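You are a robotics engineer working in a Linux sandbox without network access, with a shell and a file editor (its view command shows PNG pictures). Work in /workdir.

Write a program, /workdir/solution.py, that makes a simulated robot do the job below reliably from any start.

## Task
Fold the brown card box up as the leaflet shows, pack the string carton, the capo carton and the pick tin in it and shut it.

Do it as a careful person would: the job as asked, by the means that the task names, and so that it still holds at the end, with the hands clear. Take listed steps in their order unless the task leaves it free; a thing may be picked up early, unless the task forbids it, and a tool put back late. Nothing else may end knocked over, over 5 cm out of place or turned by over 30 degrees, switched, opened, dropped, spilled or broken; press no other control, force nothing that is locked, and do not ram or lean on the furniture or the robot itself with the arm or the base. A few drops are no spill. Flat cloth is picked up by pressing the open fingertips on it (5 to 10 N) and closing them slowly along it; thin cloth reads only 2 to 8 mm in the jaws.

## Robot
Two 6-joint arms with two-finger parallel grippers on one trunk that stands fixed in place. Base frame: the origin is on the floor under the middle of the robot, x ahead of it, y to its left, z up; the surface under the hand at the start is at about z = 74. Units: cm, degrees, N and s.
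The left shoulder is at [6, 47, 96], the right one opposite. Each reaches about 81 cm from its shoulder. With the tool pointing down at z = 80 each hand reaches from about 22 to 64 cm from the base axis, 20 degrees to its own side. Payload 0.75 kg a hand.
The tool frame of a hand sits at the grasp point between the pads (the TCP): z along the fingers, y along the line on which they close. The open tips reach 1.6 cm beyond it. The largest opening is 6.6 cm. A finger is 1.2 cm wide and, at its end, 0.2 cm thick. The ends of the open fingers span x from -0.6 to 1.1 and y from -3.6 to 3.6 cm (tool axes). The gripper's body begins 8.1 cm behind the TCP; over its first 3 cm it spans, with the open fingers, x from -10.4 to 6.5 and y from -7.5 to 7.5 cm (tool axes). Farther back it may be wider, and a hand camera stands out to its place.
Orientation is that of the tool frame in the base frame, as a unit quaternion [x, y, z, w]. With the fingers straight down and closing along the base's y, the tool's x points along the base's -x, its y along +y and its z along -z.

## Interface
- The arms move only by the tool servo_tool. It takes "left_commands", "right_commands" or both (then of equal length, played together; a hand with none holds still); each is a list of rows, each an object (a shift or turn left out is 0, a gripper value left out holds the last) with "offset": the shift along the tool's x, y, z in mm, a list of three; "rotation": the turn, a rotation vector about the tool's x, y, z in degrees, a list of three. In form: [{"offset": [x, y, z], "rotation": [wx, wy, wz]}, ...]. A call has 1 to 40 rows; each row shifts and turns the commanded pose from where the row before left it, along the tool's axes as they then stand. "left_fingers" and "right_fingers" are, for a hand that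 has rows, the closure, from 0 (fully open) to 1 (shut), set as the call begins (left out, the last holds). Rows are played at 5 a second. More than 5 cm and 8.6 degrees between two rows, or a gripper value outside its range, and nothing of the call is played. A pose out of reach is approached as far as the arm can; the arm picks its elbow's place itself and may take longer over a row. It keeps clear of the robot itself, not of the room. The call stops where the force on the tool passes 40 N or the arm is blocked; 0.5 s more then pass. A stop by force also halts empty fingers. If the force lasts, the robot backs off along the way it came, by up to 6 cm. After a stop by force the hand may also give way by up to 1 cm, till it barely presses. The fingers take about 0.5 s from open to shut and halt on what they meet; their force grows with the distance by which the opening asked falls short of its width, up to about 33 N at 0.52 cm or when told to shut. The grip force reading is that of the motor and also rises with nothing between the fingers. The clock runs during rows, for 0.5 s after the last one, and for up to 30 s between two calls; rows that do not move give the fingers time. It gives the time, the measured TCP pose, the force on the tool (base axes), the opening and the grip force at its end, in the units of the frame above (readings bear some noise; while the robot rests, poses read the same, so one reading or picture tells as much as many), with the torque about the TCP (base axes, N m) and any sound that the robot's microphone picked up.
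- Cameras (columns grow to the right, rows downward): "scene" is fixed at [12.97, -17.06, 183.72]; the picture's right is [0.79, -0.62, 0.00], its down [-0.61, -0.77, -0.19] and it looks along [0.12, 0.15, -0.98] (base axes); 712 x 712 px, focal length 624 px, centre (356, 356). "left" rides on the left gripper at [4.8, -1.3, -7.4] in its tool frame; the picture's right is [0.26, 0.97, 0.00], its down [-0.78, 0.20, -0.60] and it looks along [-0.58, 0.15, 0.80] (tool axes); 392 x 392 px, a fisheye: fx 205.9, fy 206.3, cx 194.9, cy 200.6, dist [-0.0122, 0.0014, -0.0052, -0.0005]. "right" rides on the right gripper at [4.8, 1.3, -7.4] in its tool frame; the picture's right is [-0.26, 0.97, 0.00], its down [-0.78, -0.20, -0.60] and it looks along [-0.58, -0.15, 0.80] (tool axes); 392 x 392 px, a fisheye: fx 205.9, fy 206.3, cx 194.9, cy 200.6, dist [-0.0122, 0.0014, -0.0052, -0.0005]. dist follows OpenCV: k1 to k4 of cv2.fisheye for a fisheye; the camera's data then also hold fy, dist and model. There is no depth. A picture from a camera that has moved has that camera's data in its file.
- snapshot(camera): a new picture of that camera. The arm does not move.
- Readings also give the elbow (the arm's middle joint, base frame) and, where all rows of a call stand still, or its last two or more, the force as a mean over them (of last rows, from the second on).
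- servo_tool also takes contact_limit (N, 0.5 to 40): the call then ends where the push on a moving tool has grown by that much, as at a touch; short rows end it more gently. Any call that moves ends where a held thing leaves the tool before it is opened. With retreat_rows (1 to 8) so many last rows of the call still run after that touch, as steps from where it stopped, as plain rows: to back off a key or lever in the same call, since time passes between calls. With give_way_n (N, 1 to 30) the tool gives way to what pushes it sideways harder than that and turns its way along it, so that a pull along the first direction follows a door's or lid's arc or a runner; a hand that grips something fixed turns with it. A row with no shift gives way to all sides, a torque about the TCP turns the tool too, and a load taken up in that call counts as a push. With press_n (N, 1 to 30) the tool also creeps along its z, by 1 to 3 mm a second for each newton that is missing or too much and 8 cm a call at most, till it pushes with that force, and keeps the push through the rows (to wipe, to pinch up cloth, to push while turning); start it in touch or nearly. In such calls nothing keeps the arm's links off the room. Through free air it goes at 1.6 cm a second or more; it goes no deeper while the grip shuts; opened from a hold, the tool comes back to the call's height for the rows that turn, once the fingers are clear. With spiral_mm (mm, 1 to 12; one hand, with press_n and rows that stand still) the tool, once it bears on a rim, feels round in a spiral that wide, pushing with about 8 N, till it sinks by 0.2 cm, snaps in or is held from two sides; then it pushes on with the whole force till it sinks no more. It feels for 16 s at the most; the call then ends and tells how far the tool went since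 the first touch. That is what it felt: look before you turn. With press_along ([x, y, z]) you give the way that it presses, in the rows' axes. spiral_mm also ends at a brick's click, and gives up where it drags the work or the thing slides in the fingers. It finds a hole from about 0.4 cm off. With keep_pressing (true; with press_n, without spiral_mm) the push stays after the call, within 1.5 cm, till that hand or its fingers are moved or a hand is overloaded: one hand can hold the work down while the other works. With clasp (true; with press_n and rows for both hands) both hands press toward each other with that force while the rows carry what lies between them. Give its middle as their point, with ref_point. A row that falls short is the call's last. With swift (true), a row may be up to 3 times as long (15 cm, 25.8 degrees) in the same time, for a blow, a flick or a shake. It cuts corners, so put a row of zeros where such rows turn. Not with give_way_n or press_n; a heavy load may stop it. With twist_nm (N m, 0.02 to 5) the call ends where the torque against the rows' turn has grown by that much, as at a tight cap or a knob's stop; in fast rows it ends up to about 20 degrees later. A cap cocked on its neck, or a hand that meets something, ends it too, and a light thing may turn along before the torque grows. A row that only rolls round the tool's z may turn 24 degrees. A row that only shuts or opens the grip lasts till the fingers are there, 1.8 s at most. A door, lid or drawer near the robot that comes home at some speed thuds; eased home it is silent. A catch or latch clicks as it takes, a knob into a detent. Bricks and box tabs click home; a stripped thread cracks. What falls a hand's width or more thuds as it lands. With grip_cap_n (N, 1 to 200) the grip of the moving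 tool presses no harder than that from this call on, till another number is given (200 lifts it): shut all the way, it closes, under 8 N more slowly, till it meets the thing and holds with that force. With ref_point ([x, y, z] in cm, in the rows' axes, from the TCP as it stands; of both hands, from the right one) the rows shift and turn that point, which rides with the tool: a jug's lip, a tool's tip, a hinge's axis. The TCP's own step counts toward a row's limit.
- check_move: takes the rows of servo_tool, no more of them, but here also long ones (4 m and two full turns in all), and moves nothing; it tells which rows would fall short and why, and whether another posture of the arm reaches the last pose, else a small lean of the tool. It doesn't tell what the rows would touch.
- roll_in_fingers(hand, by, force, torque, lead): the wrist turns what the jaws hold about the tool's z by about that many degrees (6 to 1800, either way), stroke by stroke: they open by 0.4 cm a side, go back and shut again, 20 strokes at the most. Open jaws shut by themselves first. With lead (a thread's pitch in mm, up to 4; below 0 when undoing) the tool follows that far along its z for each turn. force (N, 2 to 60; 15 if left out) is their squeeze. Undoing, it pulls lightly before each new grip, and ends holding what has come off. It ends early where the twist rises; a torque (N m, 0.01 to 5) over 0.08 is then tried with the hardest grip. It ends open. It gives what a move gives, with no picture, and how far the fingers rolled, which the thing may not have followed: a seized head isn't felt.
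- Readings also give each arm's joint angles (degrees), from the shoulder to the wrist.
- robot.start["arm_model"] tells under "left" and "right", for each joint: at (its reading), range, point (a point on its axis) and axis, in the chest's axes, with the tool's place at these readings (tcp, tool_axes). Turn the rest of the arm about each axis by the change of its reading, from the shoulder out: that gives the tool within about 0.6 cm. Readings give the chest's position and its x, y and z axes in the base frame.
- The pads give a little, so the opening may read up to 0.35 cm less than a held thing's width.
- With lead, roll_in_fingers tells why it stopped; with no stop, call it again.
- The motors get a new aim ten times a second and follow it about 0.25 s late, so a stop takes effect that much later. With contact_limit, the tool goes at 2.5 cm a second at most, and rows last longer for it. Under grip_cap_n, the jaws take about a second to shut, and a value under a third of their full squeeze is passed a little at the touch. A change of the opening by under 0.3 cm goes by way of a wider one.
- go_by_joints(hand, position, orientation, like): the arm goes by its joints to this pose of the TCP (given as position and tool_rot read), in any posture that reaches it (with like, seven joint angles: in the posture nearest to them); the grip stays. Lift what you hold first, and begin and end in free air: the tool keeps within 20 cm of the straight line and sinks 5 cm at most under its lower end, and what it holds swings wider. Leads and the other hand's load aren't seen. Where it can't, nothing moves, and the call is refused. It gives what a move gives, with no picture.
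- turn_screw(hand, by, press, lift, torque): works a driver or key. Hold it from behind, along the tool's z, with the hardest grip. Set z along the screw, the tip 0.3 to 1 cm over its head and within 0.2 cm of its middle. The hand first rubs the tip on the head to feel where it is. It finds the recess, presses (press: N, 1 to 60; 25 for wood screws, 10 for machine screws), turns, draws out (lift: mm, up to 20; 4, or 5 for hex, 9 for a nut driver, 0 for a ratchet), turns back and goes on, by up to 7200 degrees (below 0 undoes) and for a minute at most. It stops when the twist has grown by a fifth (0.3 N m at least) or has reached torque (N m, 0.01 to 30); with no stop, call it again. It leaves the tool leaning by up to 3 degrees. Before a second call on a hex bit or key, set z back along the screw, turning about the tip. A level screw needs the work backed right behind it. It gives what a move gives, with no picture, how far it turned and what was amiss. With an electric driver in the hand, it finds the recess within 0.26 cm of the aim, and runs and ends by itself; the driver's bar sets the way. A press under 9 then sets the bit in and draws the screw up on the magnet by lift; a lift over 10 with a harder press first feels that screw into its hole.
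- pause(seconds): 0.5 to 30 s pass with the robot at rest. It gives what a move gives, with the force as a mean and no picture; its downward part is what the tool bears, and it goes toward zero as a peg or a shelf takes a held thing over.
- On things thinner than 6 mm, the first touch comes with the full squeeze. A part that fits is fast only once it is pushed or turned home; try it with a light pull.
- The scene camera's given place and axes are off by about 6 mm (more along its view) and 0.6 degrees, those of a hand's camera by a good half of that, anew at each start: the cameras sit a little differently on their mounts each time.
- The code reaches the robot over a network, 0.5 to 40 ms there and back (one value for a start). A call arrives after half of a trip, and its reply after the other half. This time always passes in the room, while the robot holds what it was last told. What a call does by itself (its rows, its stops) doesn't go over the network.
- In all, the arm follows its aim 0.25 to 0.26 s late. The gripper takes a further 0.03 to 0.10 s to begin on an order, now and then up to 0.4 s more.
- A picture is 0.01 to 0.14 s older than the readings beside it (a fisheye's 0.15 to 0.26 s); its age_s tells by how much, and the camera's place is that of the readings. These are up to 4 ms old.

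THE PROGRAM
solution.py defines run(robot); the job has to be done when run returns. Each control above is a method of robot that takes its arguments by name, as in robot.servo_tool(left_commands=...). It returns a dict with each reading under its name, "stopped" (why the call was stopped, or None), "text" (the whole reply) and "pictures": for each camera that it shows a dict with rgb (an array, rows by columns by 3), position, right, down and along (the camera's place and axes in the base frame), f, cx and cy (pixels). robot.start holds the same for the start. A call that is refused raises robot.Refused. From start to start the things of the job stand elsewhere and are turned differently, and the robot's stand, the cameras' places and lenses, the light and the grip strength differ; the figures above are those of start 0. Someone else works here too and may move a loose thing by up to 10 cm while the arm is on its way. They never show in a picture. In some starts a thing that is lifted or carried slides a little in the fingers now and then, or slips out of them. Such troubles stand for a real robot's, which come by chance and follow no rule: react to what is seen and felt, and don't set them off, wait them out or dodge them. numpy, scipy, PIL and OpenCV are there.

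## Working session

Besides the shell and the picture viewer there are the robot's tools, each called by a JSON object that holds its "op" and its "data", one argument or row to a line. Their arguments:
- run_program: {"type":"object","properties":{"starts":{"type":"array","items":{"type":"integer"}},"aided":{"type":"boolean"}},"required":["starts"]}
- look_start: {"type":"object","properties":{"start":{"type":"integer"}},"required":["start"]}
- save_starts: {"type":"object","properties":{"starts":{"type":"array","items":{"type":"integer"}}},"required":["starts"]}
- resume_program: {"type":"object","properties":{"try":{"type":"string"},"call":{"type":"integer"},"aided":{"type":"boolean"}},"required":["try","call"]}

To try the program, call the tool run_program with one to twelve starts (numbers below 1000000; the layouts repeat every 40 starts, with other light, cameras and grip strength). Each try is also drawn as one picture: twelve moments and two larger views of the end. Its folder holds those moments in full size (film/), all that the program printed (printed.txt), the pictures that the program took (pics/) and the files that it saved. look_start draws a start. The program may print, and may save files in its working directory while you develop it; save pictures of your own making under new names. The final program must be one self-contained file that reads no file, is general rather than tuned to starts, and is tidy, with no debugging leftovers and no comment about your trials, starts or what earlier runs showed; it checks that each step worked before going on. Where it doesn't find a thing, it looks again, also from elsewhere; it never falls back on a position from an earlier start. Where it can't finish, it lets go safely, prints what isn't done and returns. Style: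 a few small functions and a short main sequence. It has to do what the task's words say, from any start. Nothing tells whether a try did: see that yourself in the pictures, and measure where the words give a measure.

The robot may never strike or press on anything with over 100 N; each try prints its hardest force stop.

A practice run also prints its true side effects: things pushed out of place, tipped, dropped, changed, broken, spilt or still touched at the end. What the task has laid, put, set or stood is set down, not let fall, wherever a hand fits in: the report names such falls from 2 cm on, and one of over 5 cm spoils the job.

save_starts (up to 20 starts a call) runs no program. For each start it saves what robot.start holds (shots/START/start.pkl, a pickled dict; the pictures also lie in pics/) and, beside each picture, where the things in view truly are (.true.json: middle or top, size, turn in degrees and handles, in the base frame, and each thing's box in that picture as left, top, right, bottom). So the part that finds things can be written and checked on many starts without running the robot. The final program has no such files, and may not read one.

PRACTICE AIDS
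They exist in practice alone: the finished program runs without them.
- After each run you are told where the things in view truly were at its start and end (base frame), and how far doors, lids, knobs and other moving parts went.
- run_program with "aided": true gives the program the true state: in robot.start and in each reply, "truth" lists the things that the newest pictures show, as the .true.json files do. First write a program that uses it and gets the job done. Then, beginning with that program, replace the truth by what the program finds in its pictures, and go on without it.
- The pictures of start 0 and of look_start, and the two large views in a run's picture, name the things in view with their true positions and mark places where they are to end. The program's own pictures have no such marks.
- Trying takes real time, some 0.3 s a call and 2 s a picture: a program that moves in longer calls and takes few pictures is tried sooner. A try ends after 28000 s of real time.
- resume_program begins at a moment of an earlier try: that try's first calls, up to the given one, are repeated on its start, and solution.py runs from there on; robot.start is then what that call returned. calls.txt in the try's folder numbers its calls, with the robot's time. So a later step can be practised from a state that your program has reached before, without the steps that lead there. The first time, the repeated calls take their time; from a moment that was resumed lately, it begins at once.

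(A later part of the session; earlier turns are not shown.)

```bash
cd /workdir; ./L 052_start1 6 | tail -32; cut -c1-200 runs/039*/log.txt | tail -40
```

```text
266 withdraw:583 L[11.56 -24.79 23.79] e[-0.19 -0.21 -0.06] F[-5 3 0] w0.01/26 R[5.67 27.73 23.95][5.4 30.22 23.95] e[-0.13 -0.09 0.09] F[-3 -5 0] w2.51/0  
268 LOOK shift_box:731 n=495 moved[-0.11  0.12  0.16] err[ 0.19 -0.54 -0.31] cpu1.2 
268 LOOK close_front:1042 n=491 moved[0.   0.   0.01] err[ 0.19 -0.54 -0.31] front -0.2/0.0 top 0.1/-0.1 inner 0.1/0.1 cpu2.7 
269 pinch_rim:874 L[-4.63 -20.75  6.59][-4.61 -14.17  6.52] e[0.36 -0.2 -0.45] F[7 -2 2] w6.58/0  
271 LOOK pinch_rim:875 n=364 moved[-0.01  0.04 -0.  ] err[ 0.19 -0.49 -0.31] cpu2.7 
272 pinch_rim:878 L[-4.99 -20.53  0.74][-4.99 -13.95  0.95] e[0.  0.06 0.01] F[-1 1 2] w6.58/0  
273 press:294 L[-4.9 -20.63 -0.14][-4.9 -14.06  0.09] e[0.1 -0.06 -0.06] F[5 -2 9] w6.58/0  
274 press:297 L[-4.9 -20.61 -0.18][-4.91 -14.06  0.07] e[-0.01 0.01 -0.03] F[-2 1 16] w6.55/0  
275 pinch_rim:881 L[-4.89 -20.16 -0.17][-4.9 -14.41  0.08] e[0.  0.05 -0.02] F[-1 0 15] w5.75/13   box(38.6,2.0,174,0)
276 prise:893 L[-4.89 -20.17 -0.17][-4.91 -14.83  0.13] e[0.09 -0.22 0.11] F[2 -6 27] w5.35/4   box(38.6,1.9,174,0)
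277 prise:895 L[-5.04 -18.61  3.29][-5.07 -14.5  0.29] e[-0.07 0.13 0.04] F[6 -11 22] w5.09/12  top=4 inner=36 ffe=104 box(38.8,1.5,175,0)
278 prise:897 L[-5.06 -18.93  3.53][-5.05 -14.5  0.19] e[-0.06 -0.01 0.09] F[-4 4 9] w5.55/0  top=-1 inner=15 ffe=108
279 rise:302 L[-4.95 -19.02  7.32][-4.87 -14.51  3.89] e[0.13 -0.04 -0.27] F[1 0 -3] w5.67/0  ffe=90
280 close_front:1045 L[-5.19 -25.04  7.97][-5.22 -18.46  7.96] e[-0.2 -0.1 -0.03] F[-9 5 -2] w6.58/0  
281 hold:866 R[-0.01 4.55 1.05] e[-0.02 0.04 -0.09] F[-1 2 3] w0.00/0  nbe=89
282 press:294 R[-0.02 4.46 0.24] e[-0.03 -0.04 0.1] F[5 8 11] w0.00/0   box(38.9,1.6,175,0)
283 press:297 R[-0.08 4.42 0.19] e[-0.07 -0.04 -0.05] F[1 6 26] w0.00/0   box(38.9,1.7,175,0)
285 LOOK close_front:1047 n=342 moved[ 0.37 -0.23  0.46] err[ 0.26 -0.52 -0.85] cpu1.5 
286 roll_over_ears:1008 L[-5.03 -22.82 -0.04][-5.02 -21.07  1.71] e[-0.02 -0.29 0.34] F[3 -3 10] w2.48/0  
287 roll_over_ears:1011 L[-5.29 -12.52  7.92] e[-0.27 -0.17 0.02] F[-2 -1 4] w0.00/0  front=50 top=10 inner=35
288 roll_over_ears:1013 L[-5.1 -13.63  5.76][-5.1 -12.38  7.94] e[-0.09 -0.03 0.03] F[-2 0 3] w2.51/0  front=54 top=7 inner=30
289 roll_over_ears:1013 L[-5.02 -14.79  3.63][-5.03 -12.28  7.98] e[-0.02 0.06 0.07] F[-1 -1 4] w5.02/0  front=56 inner=29
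290 roll_over_ears:1014 L[-5.21 -9.33 4.01][-5.22 -6.81 8.31] e[-0.2 -0.22 -0.19] F[7 -7 4] w4.99/0  nfe=90 front=90 top=9 inner=31
291 roll_over_ears:1016 L[-5.26 -9.5  4.14][-5.27 -5.95 7.68] e[-0.26 -0.44 -0.05] F[2 -6 -1] w5.01/0  top=16 inner=42 ffe=91
292 roll_over_ears:1016 L[-5.33 -9.28 4.23][-5.34 -4.96 6.76] e[-0.33 -0.24 0.14] F[7 -8 5] w5.01/0  top=34 inner=43
293 roll_over_ears:1016 L[-5.18 -8.89 4.01][-5.21 -4.13 5.6] e[-0.19 0.15 0.23] F[7 -8 5] w5.02/0  top=51 inner=42 ffe=92
294 roll_over_ears:1016 L[-5.18 -8.89 3.47][-5.18 -3.95 4.41] e[-0.18 0.15 0.3] F[7 -8 6] w5.02/0  nfe=92 top=65 ffe=94
295 roll_over_ears:1016 L[-5.19 -8.89 2.53][-5.18 -3.85 3.02] e[-0.17 0.18 0.36] F[8 -10  6] w5.06/1  top=79 fs=88
296 roll_over_ears:1017 L[-5.09 -8.9  2.22][-5.09 -6.86 2.25] e[-0.07 0.6  0.44] F[-8 4 8] w2.04/18  nfe=90 top=97 inner=62 fs=90 ffe=90 box(39.0,1.7,175,0)
  SNAG 296 Snag("the front wall isn't in the jaws") ['close_front:1049', 'roll_over_ears:1018', 'expect:588']
UNFINISHED dev: too many snags
END ns=90 nbe=89 fbe=87 nfe=90 front=90 top=97 inner=62 fs=90 ffe=90
217 start: l [0.03 -23.44  1.99] [0.  -17.23  4.26] e[-0.03 -0.03 0.13] F[-5 2 -4] r [0.12 4.62 0.11] e[-0.04 -0.12 -0.05] F[4 12 27]  38.4 3.4 168.0  {'side+': 86, 'fear+': 88, 'side-': 86, 'inner': 
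219 ready w0.02 f15.5: l [-4.9 -21.6  0.38] e[0.1  0.05 -0.11] F[7 0 4]  
220 under w0.02 f16.0: l [-5.04 -19.75  0.07] e[-0.03 -0.29 -0.32] F[7 -1 4]  
221 arc 12 w0.02 f15.4: l [-5.04 -19.17  2.12] e[-0.03 -0.44 -0.01] F[-6 -1 -6]  {'front': 6, 'top': 4, 'inner': 20}
222 arc 28 w0.02 f15.5: l [-4.97 -17.8  4.4 ] e[-0.08 -0.6 -0.15] F[-5 -2 -5]  38.5 3.4 168.0  {'front': 13, 'top': 9, 'inner': 29}
223 arc 45 w0.02 f16.1: l [-5.15 -15.69  6.33] e[-0.25 -0.69 -0.03] F[0 -4 -5]  {'front': 24, 'top': 13, 'inner': 35}
224 arc 65 w0.02 f15.1: l [-5.08 -12.58  7.84] e[-0.19 -0.3  0.06] F[2 -2 -4]  {'front': 54, 'top': 8, 'inner': 27}
225 lean w0.02 f15.3: l [-4.93 -12.39  7.71] e[-0.12 -0.02 -0.19] F[0 -2 4]  {'front': 57, 'top': 7, 'inner': 25}
226 open w2.49 f0.1: l [-4.86 -13.5  5.74] [-4.86 -12.26  7.9 ] e[-0.05 0.11 -0. ] F[1 -2 4]  {'front': 59, 'inner': 23}
227 open w4.99 f0.1: l [-4.91 -14.69  3.5 ] [-4.9 -12.19  7.82] e[-0.1  0.18 -0.08] F[6 -2 5]  {'top': 5}
228 push w4.97 f0.1: l [-5.04 -11.81  3.89] [-5.04 -9.31 8.18] e[-0.2 -0.14 -0.22] F[1 -3 -4]  {'front': 80}
229 push w4.95 f0.0: l [-5.06 -9.46 4. ] [-5.1 -6.97 8.27] e[-0.23 -0.35 -0.23] F[7 -6 4]  {'front': 90, 'top': 10, 'fear+': 90, 'inner': 28, 'fear-': 90}
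230 roll 45 w4.99 f0.0: l [-5.17 -9.5  4.02] [-5.21 -5.97 7.55] e[-0.33 -0.44 -0.19] F[2 -6 -1]  {'top': 23, 'fear+': 95, 'inner': 36, 'fear-': 95}
231 roll 30 w4.99 f0.0: l [-5.24 -9.27 4.25] [-5.27 -4.97 6.77] e[-0.39 -0.23 0.16] F[6 -6 3]  {'top': 40}
232 roll 18 w5.0 f0.4: l [-5.12 -8.98 3.91] [-5.17 -4.24 5.49] e[-0.27 0.06 0.12] F[7 -6 4]  {'top': 59, 'inner': 34}
233 roll 10 w5.05 f0.4: l [-5.07 -8.98 3.51] [-5.11 -4.01 4.42] e[-0.22 0.09 0.33] F[8 -7 6]  {'top': 68, 'inner': 38}
234 down w5.06 f1.2: l [-5.09 -8.96 2.69] [-5.13 -3.92 3.19] e[-0.24 0.11 0.53] F[8 -8 8]  {'top': 66, 'inner': 53}
235 shut w0.86 f14.6: l [-5.22 -8.43 2.56] e[-0.49 0.07 0.76] F[1 -4 8]  38.6 3.4 168.0  {'side+': 88, 'top': 70, 'fear+': 90, 'side-': 88, 'inner': 110, 'fear-': 90}
236 ease w0.86 f14.7: l [-5.22 -8.44 2.56] e[-0. 0. 0.] F[2 -1 6]  
MARK clamped 238 {'front': 90, 'side+': 88, 'top': 70, 'fear+': 90, 'side-': 88, 'inner': 110, 'fear-': 90, 'bear+': 90, 'bear-': 90}
240 over: r [6.98 -8.22 6.82] e[-0.02 -0.02 0.02] F[3 14 1]  
242 press 3: r [6.97 -8.18 5.58] e[-0.02 0.02 0.08] F[1 6 9]  38.6 3.4 167.0 1 
70.0 110.1
244 press 8: r [6.9 -8.24 5.51] e[0.  -0.02 0.01] F[2 9 13]  38.5 3.4 167.0 1 {'top': 75, 'back': -1, 'inner': 105}
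75.2 105.1
  ! 245 heard: click, click
246 press 14: r [6.89 -8.29 5.45] e[-0.01 -0.06 -0.06] F[0 3 21]  38.5 3.4 167.0 2 {'top': 80, 'inner': 100}
80.2 100.2
248 press 20: r [6.91 -8.28 5.43] e[-0.  -0.06 -0.07] F[1 12 24]  38.5 3.4 167.0 1 
80.6 99.8
  ! 249 right hand out of reach, approached as far as the arm can: row 6 (row 6: the arm would meet the other arm; short by 1.2 cm and 1.0 degrees)
253 up: l [-5.14 -9.96 8.2 ] [-5.2 -6.97 8.22] e[-0.08 0.01 -0.07] F[-2 0 -5]  38.5 3.4 167.0  {'back': 0}
MARK front 257 {'front': 90, 'side+': 89, 'top': 80, 'fear+': 90, 'side-': 89, 'inner': 100, 'fear-': 90, 'bear+': 90, 'bear-': 90}
```

```bash
cd /workdir; ./L 052_start1 2 | head -34;  ./L 052_start32 6 | sed -n 26,50p
```

```text
--- 2 fold_up far side
69 withdraw:583 L[22.1 -19.97 23.85][19.74 -14.49 23.88] e[0.05 0.06 0.01] F[1 -1 -4] w5.96/0  
71 LOOK shift_box:731 n=426 moved[0.01 0.   0.  ] err[ 0.31 -0.6  -0.59] cpu0.9 
72 shift_box:736 L[2.96 -4.56 0.86] e[-0.04 -0.06 -0.28] F[1 -2 1] w0.01/8 R[-0.16 25.86 1.11] e[-0.15 -0.13 -0.02] F[-1 -1 2] w0.00/26  
73 press:294 L[3.14 -4.57 0.12] e[0.13 -0.07 -0.02] F[-1 0 13] w0.01/8 R[-0.12 25.99 0.13] e[-0.12 -0.  -0.01] F[1 4 11] w0.00/26  
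74 press:297 L[3.14 -4.57 0.13] e[-0.01 -0.  0.01] F[7 -4 16] w0.01/8 R[-0.13 25.99 0.12] e[-0.  0.  -0.01] F[2 2 15] w0.00/26  
76 LOOK shift_box:739 n=305 moved[ 0.01 -0.01 -0.01] err[ 0.32 -0.61 -0.6 ] cpu1.5 
77 drag:724 L[11.  -0.69 0.13] e[-0.36 -0.13 0.01] F[-11  2  3] w0.01/8 R[-0.95 27.51 0.15] e[0.04 -0.06 0.02] F[2 -6 6] w0.00/26   box(38.3,3.1,166,0)
79 LOOK shift_box:739 n=349 moved[ 3.82 -0.39 -8.69] err[ 0.22 -0.49 -0.69] cpu1.0 
  SNAG 79 Snag("the box isn't where it should be") ['fold_up:937', 'shift_box:739', 'logged_look:1252']
80 back_off:1149 L[8.07 -3.73 0.16][7.91 -2.56 0.16] e[0.75 0.37 0.02] F[-3 -1 5] w1.18/0   box(38.0,3.1,167,0)
81 back_off:1151 L[8.57 -3.72 8.95][8.4 -2.55 8.93] e[1.24 0.46 -0.78] F[0 1 -4] w1.18/0  
82 back_off:1152 L[15.24 -21.12 23.84][14.95 -19.98 23.81] e[0.63 0.92 -0.04] F[-6 4 1] w1.18/0  
84 back_off:1149 R[-0.32 25.84 0.15][-0.5 27.07 0.15] e[-0.18 0.25 -0.] F[1 -3 7] w1.24/2   box(38.1,3.1,167,0)
85 back_off:1151 R[-0.27 26.24 9.28][-0.45 27.43 9.29] e[-0.18 0.62 -0.46] F[0 0 -4] w1.20/0   box(38.0,2.9,167,0)
86 back_off:1152 R[0.38 30.83 23.68][0.08 31.99 23.69] e[-0.51 0.59 -0.18] F[1 2 -4] w1.20/0  
89 LOOK shift_box:731 n=446 moved[-0.24 -0.22  0.5 ] err[ 0.28 -0.51 -1.19] cpu1.1 
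90 shift_box:736 L[-0.16 -4.52 1.02] e[-0.16 -0.02 -0.12] F[-1 0 2] w0.00/3 R[-0.14 25.93 1.25] e[-0.14 -0.06 0.11] F[-2 -1 3] w0.00/6  
91 press:294 L[0.02 -4.66 0.14] e[0.01 -0.15 -0.] F[5 -4 11] w0.00/3 R[-0.05 26.07 0.14] e[-0.06 0.07 0.] F[-1 2 12] w0.00/6  
92 press:297 L[0.02 -4.66 0.14] e[0. 0. 0.] F[2 -2 16] w0.00/3 R[-0.06 26.07 0.14] e[-0. 0. -0.] F[0 1 14] w0.00/6  
94 LOOK shift_box:739 n=306 moved[ 0.02  0.04 -0.  ] err[ 0.3  -0.47 -1.2 ] cpu1.3 
95 drag:724 L[3.69 -4.49 0.11] e[-0.61 -0.27 -0.02] F[-11  3  4] w0.00/3 R[-0.14 26.15 0.16] e[0.  -0.01 0.02] F[8 5 13] w0.00/6   box(37.1,3.1,169,0)
97 LOOK shift_box:739 n=302 moved[ 2.66 -0.38 -5.94] err[ 0.26 -0.48 -0.94] cpu1.2 
  SNAG 97 Snag("the box isn't where it should be") ['fold_up:937', 'shift_box:739', 'logged_look:1252']
98 back_off:1149 L[2.85 -5.1  0.15][2.72 -3.9  0.15] e[0.23 0.14 0.04] F[-9 2 4] w1.20/0  
99 back_off:1151 L[4.13 -4.72 8.9][4.02 -3.51 8.87] e[1.46 0.57 -0.82] F[-1 0 -5] w1.21/0   box(37.0,3.1,169,0)
100 back_off:1152 L[13.3 -21.97 23.96][13.07 -20.79 23.94] e[0.9 0.98 0.08] F[-5 4 0] w1.21/0  
102 back_off:1149 R[-0.15 25.58 0.14][-0.26 26.69 0.15] e[-0.14 -0.  -0.02] F[7 4 13] w1.12/0   box(37.1,3.2,169,0)
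103 back_off:1151 R[-0.21 25.6  9.01][-0.33 26.79 9.03] e[-0.22 0.04 -0.73] F[2 0 -4] w1.20/0   box(37.0,3.2,169,0)
104 back_off:1152 R[0.73 29.93 23.32][0.47 31.1 23.32] e[-0.49 0.  -0.55] F[2 0 -4] w1.20/0  
107 LOOK shift_box:731 n=444 moved[-0.06  0.07  0.24] err[ 0.3  -0.51 -0.7 ] cpu1.0 
108 shift_box:736 L[-0.01 -4.51 1.08] e[-0.01 -0.01 -0.06] F[-2 0 2] w0.00/6 R[-0.12 25.99 1.23] e[-0.12 -0.  0.09] F[-2 -1 3] w0.00/7  
109 press:294 L[0.07 -4.57 0.13] e[0.07 -0.07 -0.01] F[3 -3 9] w0.00/7 R[-0.02 26.13 0.13] e[-0.02 0.13 -0.01] F[-1 1 10] w0.00/7  
110 press:297 L[0.07 -4.57 0.13] e[0. -0. -0.] F[-1 0 17] w0.00/7 R[-0.04 26.14 0.12] e[-0.01 0.01 -0.01] F[0 0 14] w0.00/6  
246 roll_over_ears:1013 L[-5.34 -13.67  6.01][-5.32 -12.43  8.18] e[-0.33 -0.08 0.28] F[-3 -1 4] w2.50/1  front=53
247 roll_over_ears:1013 L[-5.32 -14.82  3.76][-5.27 -12.36  8.08] e[-0.3  0.01 0.19] F[0 -1 3] w4.97/0  top=7 inner=32
248 roll_over_ears:1014 L[-5.38 -9.34 4.23][-5.32 -6.84 8.55] e[-0.34 -0.24 0.03] F[7 -5 4] w4.99/0  front=90 inner=30
249 roll_over_ears:1016 L[-5.42 -9.39 4.2][-5.38 -5.88 7.74] e[-0.39 -0.36 -0.] F[1 -6 -2] w4.99/0  top=15 inner=43
250 roll_over_ears:1016 L[-5.53 -9.24 4.37][-5.51 -4.92 6.89] e[-0.51 -0.2  0.28] F[7 -9 4] w5.00/0  top=29 nfe=91 inner=46 ffe=91
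251 roll_over_ears:1016 L[-5.4 -8.97 4.19][-5.39 -4.23 5.79] e[-0.38 0.05 0.41] F[6 -7 4] w5.01/0  top=45
252 roll_over_ears:1016 L[-5.36 -8.9  3.71][-5.35 -3.95 4.66] e[-0.34 0.14 0.55] F[7 -8 5] w5.04/1  top=59 ffe=94
253 roll_over_ears:1016 L[-5.36 -8.89 2.75][-5.36 -3.83 3.25] e[-0.35 0.18 0.58] F[8 -10  6] w5.08/1  top=73 fs=87
254 roll_over_ears:1017 L[-5.87 -8.68 2.68][-5.87 -6.91 2.73] e[-0.82 0.66 0.91] F[-8 5 5] w1.77/20  front=89 top=95 nfe=90 fs=90 inner=65 ffe=90 box(39.2,1.4,173,0)
  SNAG 254 Snag("the front wall isn't in the jaws") ['close_front:1049', 'roll_over_ears:1018', 'expect:588']
  ! 255 left hand out of reach, approached as far as the arm can: row 1 (row 1: the arm can't take that pose from this posture; short by 0.0 cm and 3.0 degrees)
255 back_off:1149 L[-5.82 -9.19 2.65][-5.82 -6.19 2.75] e[0. 0. 0.] F[1 1 0] w3.00/1  top=92 inner=57
  ! 256 right hand out of reach, approached as far as the arm can: row 1 (row 1: the arm can't take that pose from this posture; short by 0.0 cm and 4.0 degrees)
256 back_off:1149 R[-0.15 3.04 0.84][-0.15 4.1  0.27] e[0. 0. 0.] F[-1 -2 1] w1.20/0  inner=55 box(39.2,1.5,173,0)
257 withdraw:583 L[12.64 -26.64 22.33][12.32 -23.64 22.31] e[1.19 -0.37 -1.54] F[-6 6 0] w3.02/0 R[5.95 29.72 20.54][5.82 30.92 20.56] e[0.59 1.39 -3.31] F[-4 -5 0] w1.20/0  front=51 top=52 inner=34 box(35.9,4.5,176,0)
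259 LOOK shift_box:731 n=333 moved[-3.07  2.97  1.99] err[-0.5  -0.38 -0.39] cpu2.5 
  SNAG 259 Snag("the box isn't where it should be") ['close_front:1041', 'shift_box:731', 'logged_look:1252']
260 back_off:1149 L[8.51 -24.93 22.31][8.19 -20.74 22.29] e[0.04 -0.01 -0.02] F[-1 1 1] w4.20/0  
261 back_off:1151 L[8.51 -24.93 22.31][8.19 -20.74 22.29] e[0.04 -0.01 -0.02] F[-1 1 0] w4.20/0  
262 back_off:1152 L[7.56 -24.85 24.25][7.23 -20.66 24.22] e[0.25 -0.34 0.38] F[6 -2 -2] w4.20/0  
264 back_off:1149 R[3.83 31.77 20.58][3.66 34.14 20.61] e[0.1 0.13 0.04] F[-1 -2 -2] w2.38/0  
265 back_off:1151 R[3.83 31.77 20.59][3.66 34.14 20.62] e[0.1 0.13 0.05] F[-1 -2 -1] w2.38/0  
266 back_off:1152 R[3.63 30.76 23.39][3.45 33.14 23.42] e[0.53 0.49 -0.45] F[-1 0 -4] w2.38/0  
269 LOOK shift_box:731 n=364 moved[ 0.01 -0.   -0.02] err[-0.49 -0.38 -0.41] cpu1.4 
270 shift_box:736 L[-0.13 -4.41 1.05] e[-0.13 0.09 -0.09] F[-1 1 2] w0.00/16 R[0.08 26.09 1.25] e[0.08 0.09 0.11] F[-1 0 3] w0.01/16  fs=86
```

```bash
cd /workdir; for r in 033 034 035 036 037 038 040; do echo == $r; grep -E "roll (30|18|10)|down|shut|ease|press|clamp" runs/${r}*/log.txt | grep -E "top|inner" | cut -c1-210 | tail -9; done; ./L 052_start32 6 | tail -12
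```

```text
== 033
237 roll 30 w5.02 f0.0: l [-0.31 -8.99 4.12] [-0.33 -4.66 6.66] e[-0.29 -0.05 0.04] F[2 -6 -1]  {'top': 45}
238 roll 18 w5.02 f0.4: l [-0.23 -8.94 3.97] [-0.29 -4.18 5.55] e[-0.33 -0.02 0.18] F[7 -9 6]  39.2 4.3 168.0  {'top': 60}
239 roll 10 w5.02 f0.7: l [-0.27 -8.94 3.54] [-0.3 -4.  4.45] e[-0.36 -0.02 0.36] F[7 -8 6]  {'top': 69, 'fear+': 95, 'inner': 37, 'fear-': 95}
240 down 2.4 w4.6 f2.4: l [-0.34 -8.96 3.09] [-0.39 -4.38 3.59] e[-0.42 -0.09 0.71] F[8 -10  9]  {'top': 67, 'inner': 51}
241 down 2.0 w3.86 f0.7: l [-0.38 -9.11 2.62] [-0.42 -5.26 2.82] e[0. 0. 0.] F[-2 1 1]  {'front': 87, 'fear+': 89, 'side-': 87, 'inner': 68, 'fear-': 89}
242 down 2.0 w2.63 f2.2: l [-0.32 -8.94 2.4 ] [-0.35 -6.31 2.41] e[0. 0. 0.] F[-2 2 1]  39.2 4.3 167.0  {'front': 90, 'side+': 88, 'top': 70, 'inner': 82}
243 down 2.0 w1.62 f4.1: l [-0.25 -9.01 2.33] [-0.26 -7.39 2.36] e[-0.41 0.  0.35] F[-10  5  0]  39.2 4.1 167.0  {'top': 72, 'inner': 95}
244 shut w0.9 f11.1: l [-0.25 -8.45 2.32] e[-0.12 0.05 0.32] F[-6 5 -2]  39.0 4.1 168.0  {'top': 69, 'side-': 88, 'inner': 111}
== 034
{'name': 'brown card box wall top', 'centre': [41.6, 14.2, 83.2], 'moves': 'turns', 'axis': [0.98, -0.22, 0.0], 'pivot': [41.7, 14.5, 83.0], 'now': 44.6, 'shut_open': [90.0, 0.0]}
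{'name': 'brown card box inner wall', 'centre': [41.1, 11.7, 82.2], 'handles': [[40.7, 10.1, 81.4]], 'moves': 'turns', 'axis': [0.98, -0.22, 0.0], 'pivot': [41.6, 14.0, 83.4], 'now': 69.8, 'shut_open': [90.0, 0
258 press 3: l [0.02 -7.99 5.46] e[0.02 0.09 0.02] F[5 -3 11]  40.0 6.6 168.0  {'front': 48, 'side+': 90, 'top': 46, 'back': 0, 'side-': 90, 'inner': 76}
== 035
== 036
== 037
229 roll 30 w4.97 f0.2: l [-0.23 -8.92 4.23] [-0.28 -4.63 6.73] e[-0.35 -0.02 0.13] F[0 -4 1]  {'top': 41}
230 roll 18 w5.04 f0.1: l [-0.19 -8.94 3.91] [-0.25 -4.16 5.51] e[-0.32 -0.01 0.13] F[5 -6 5]  {'top': 58}
231 roll 10 w5.05 f0.9: l [-0.2 -8.91 3.39] [-0.26 -3.95 4.31] e[-0.33 0.02 0.21] F[7 -10  7]  {'top': 66, 'inner': 42}
232 down w5.11 f1.3: l [-0.21 -8.93 2.59] [-0.27 -3.84 3.09] e[-0.34 0.04 0.42] F[6 -7 7]  {'top': 64, 'inner': 57}
233 shut w1.28 f6.8: l [-0.04 -8.93 2.65] [-0.05 -7.65 2.65] e[-0.16 0.1  0.25] F[-2 -1 -1]  {'side+': 88, 'top': 71, 'fear+': 91, 'side-': 88, 'inner': 101, 'fear-': 91}
242 press 3 w0.0 f6.7: l [0.09 -7.98 5.53] e[0.01 0.14 0.08] F[-2 2 8]  {'side+': 89, 'top': 47, 'inner': 74, 'fear-': 90}
== 038
231 roll 30 w4.99 f0.1: l [4.27 -9.05 4.25] [4.26 -4.74 6.77] e[-0.34 -0.05 0.16] F[0 -4 -1]  {'top': 39}
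232 roll 18 w5.02 f0.1: l [4.31 -8.99 3.85] [4.27 -4.23 5.42] e[-0.31 0.03 0.06] F[5 -8 6]  {'top': 56}
233 roll 10 w5.03 f0.2: l [4.32 -8.99 3.43] [4.3 -4.04 4.33] e[-0.28 0.04 0.25] F[5 -8 6]  {'top': 66, 'fear+': 95, 'inner': 41, 'fear-': 95}
234 down w5.07 f1.6: l [4.31 -8.99 2.63] [4.3 -3.94 3.11] e[-0.28 0.05 0.45] F[6 -8 7]  {'inner': 54}
235 shut w0.86 f19.6: l [4.27 -8.52 2.12] e[-0.33 -0.05 0.33] F[1 -5 9]  {'side+': 88, 'top': 69, 'fear+': 90, 'side-': 88, 'inner': 111, 'fear-': 90}
236 ease w1.2 f2.4: l [4.59 -9.03 1.82] [4.58 -7.83 1.82] e[-0.03 -0.  0.02] F[1 -2 4]  {'top': 62, 'inner': 113}
MARK clamped 238 {'front': 90, 'side+': 88, 'top': 62, 'fear+': 90, 'side-': 88, 'inner': 113, 'fear-': 90, 'bear+': 90, 'bear-': 90}
243 press 0.4 8: r [-4.48 -8.38 5.61] e[-0.02 -0.34 0.1 ] F[3 7 14]  38.5 3.4 169.0 1 {'top': 65, 'inner': 111}
245 press 0.7 10: r [-4.58 -7.04 4.3 ] e[0. 0. 0.] F[2 5 0]  38.5 3.4 168.0  {'top': 63, 'back': 0, 'inner': 112}
== 040
295 roll_over_ears:1013 L[-4.72 -13.2  5.85][-4.7 -11.95  8.01] e[0.28 0.41 0.11] F[-1 0 3] w2.49/0  
296 roll_over_ears:1013 L[-4.51 -14.35  3.55][-4.51 -11.85  7.89] e[0.47 0.51 -0.02] F[1 1 3] w5.01/0  
297 roll_over_ears:1014 L[-4.97 -8.97 3.97][-4.95 -6.45 8.29] e[0.05 0.14 -0.22] F[8 -7 5] w5.00/0  front=90
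298 roll_over_ears:1016 L[-4.81 -9.17 3.68][-4.81 -5.58 7.21] e[0.18 -0.08 -0.52] F[0 -2 -6] w5.04/1  front=88
299 roll_over_ears:1016 L[-4.86 -9.04 3.74][-4.88 -4.65 6.25] e[0.12 0.04 -0.36] F[9 -7 2] w5.06/1  
300 roll_over_ears:1016 L[-4.9 -8.92 3.63][-4.91 -4.13 5.22] e[0.1  0.13 -0.15] F[9 -8 3] w5.05/1  front=90 top=60 inner=38
301 roll_over_ears:1016 L[-4.95 -8.93 3.22][-4.94 -3.96 4.15] e[0.06 0.13 0.05] F[7 -9 4] w5.05/1  top=67 inner=43
302 roll_over_ears:1016 L[-5.02 -8.93 2.17][-5.02 -3.92 2.63] e[-0.02 0.13 -0.02] F[8 -9 4] w5.04/2  top=76 fs=88 inner=49
303 roll_over_ears:1017 L[-5.2 -8.83 2.13][-5.21 -6.85 2.17] e[-0.19 0.63 0.36] F[-1 1 6] w1.98/18  front=89 top=96 fs=90 inner=64
  SNAG 303 Snag("the front wall isn't in the jaws") ['close_front:1049', 'roll_over_ears:1018', 'expect:588']
UNFINISHED dev: too many snags
END front=89 ns=90 top=96 nfe=90 fs=90 inner=64 ffe=89 nbe=88 fbe=88
```

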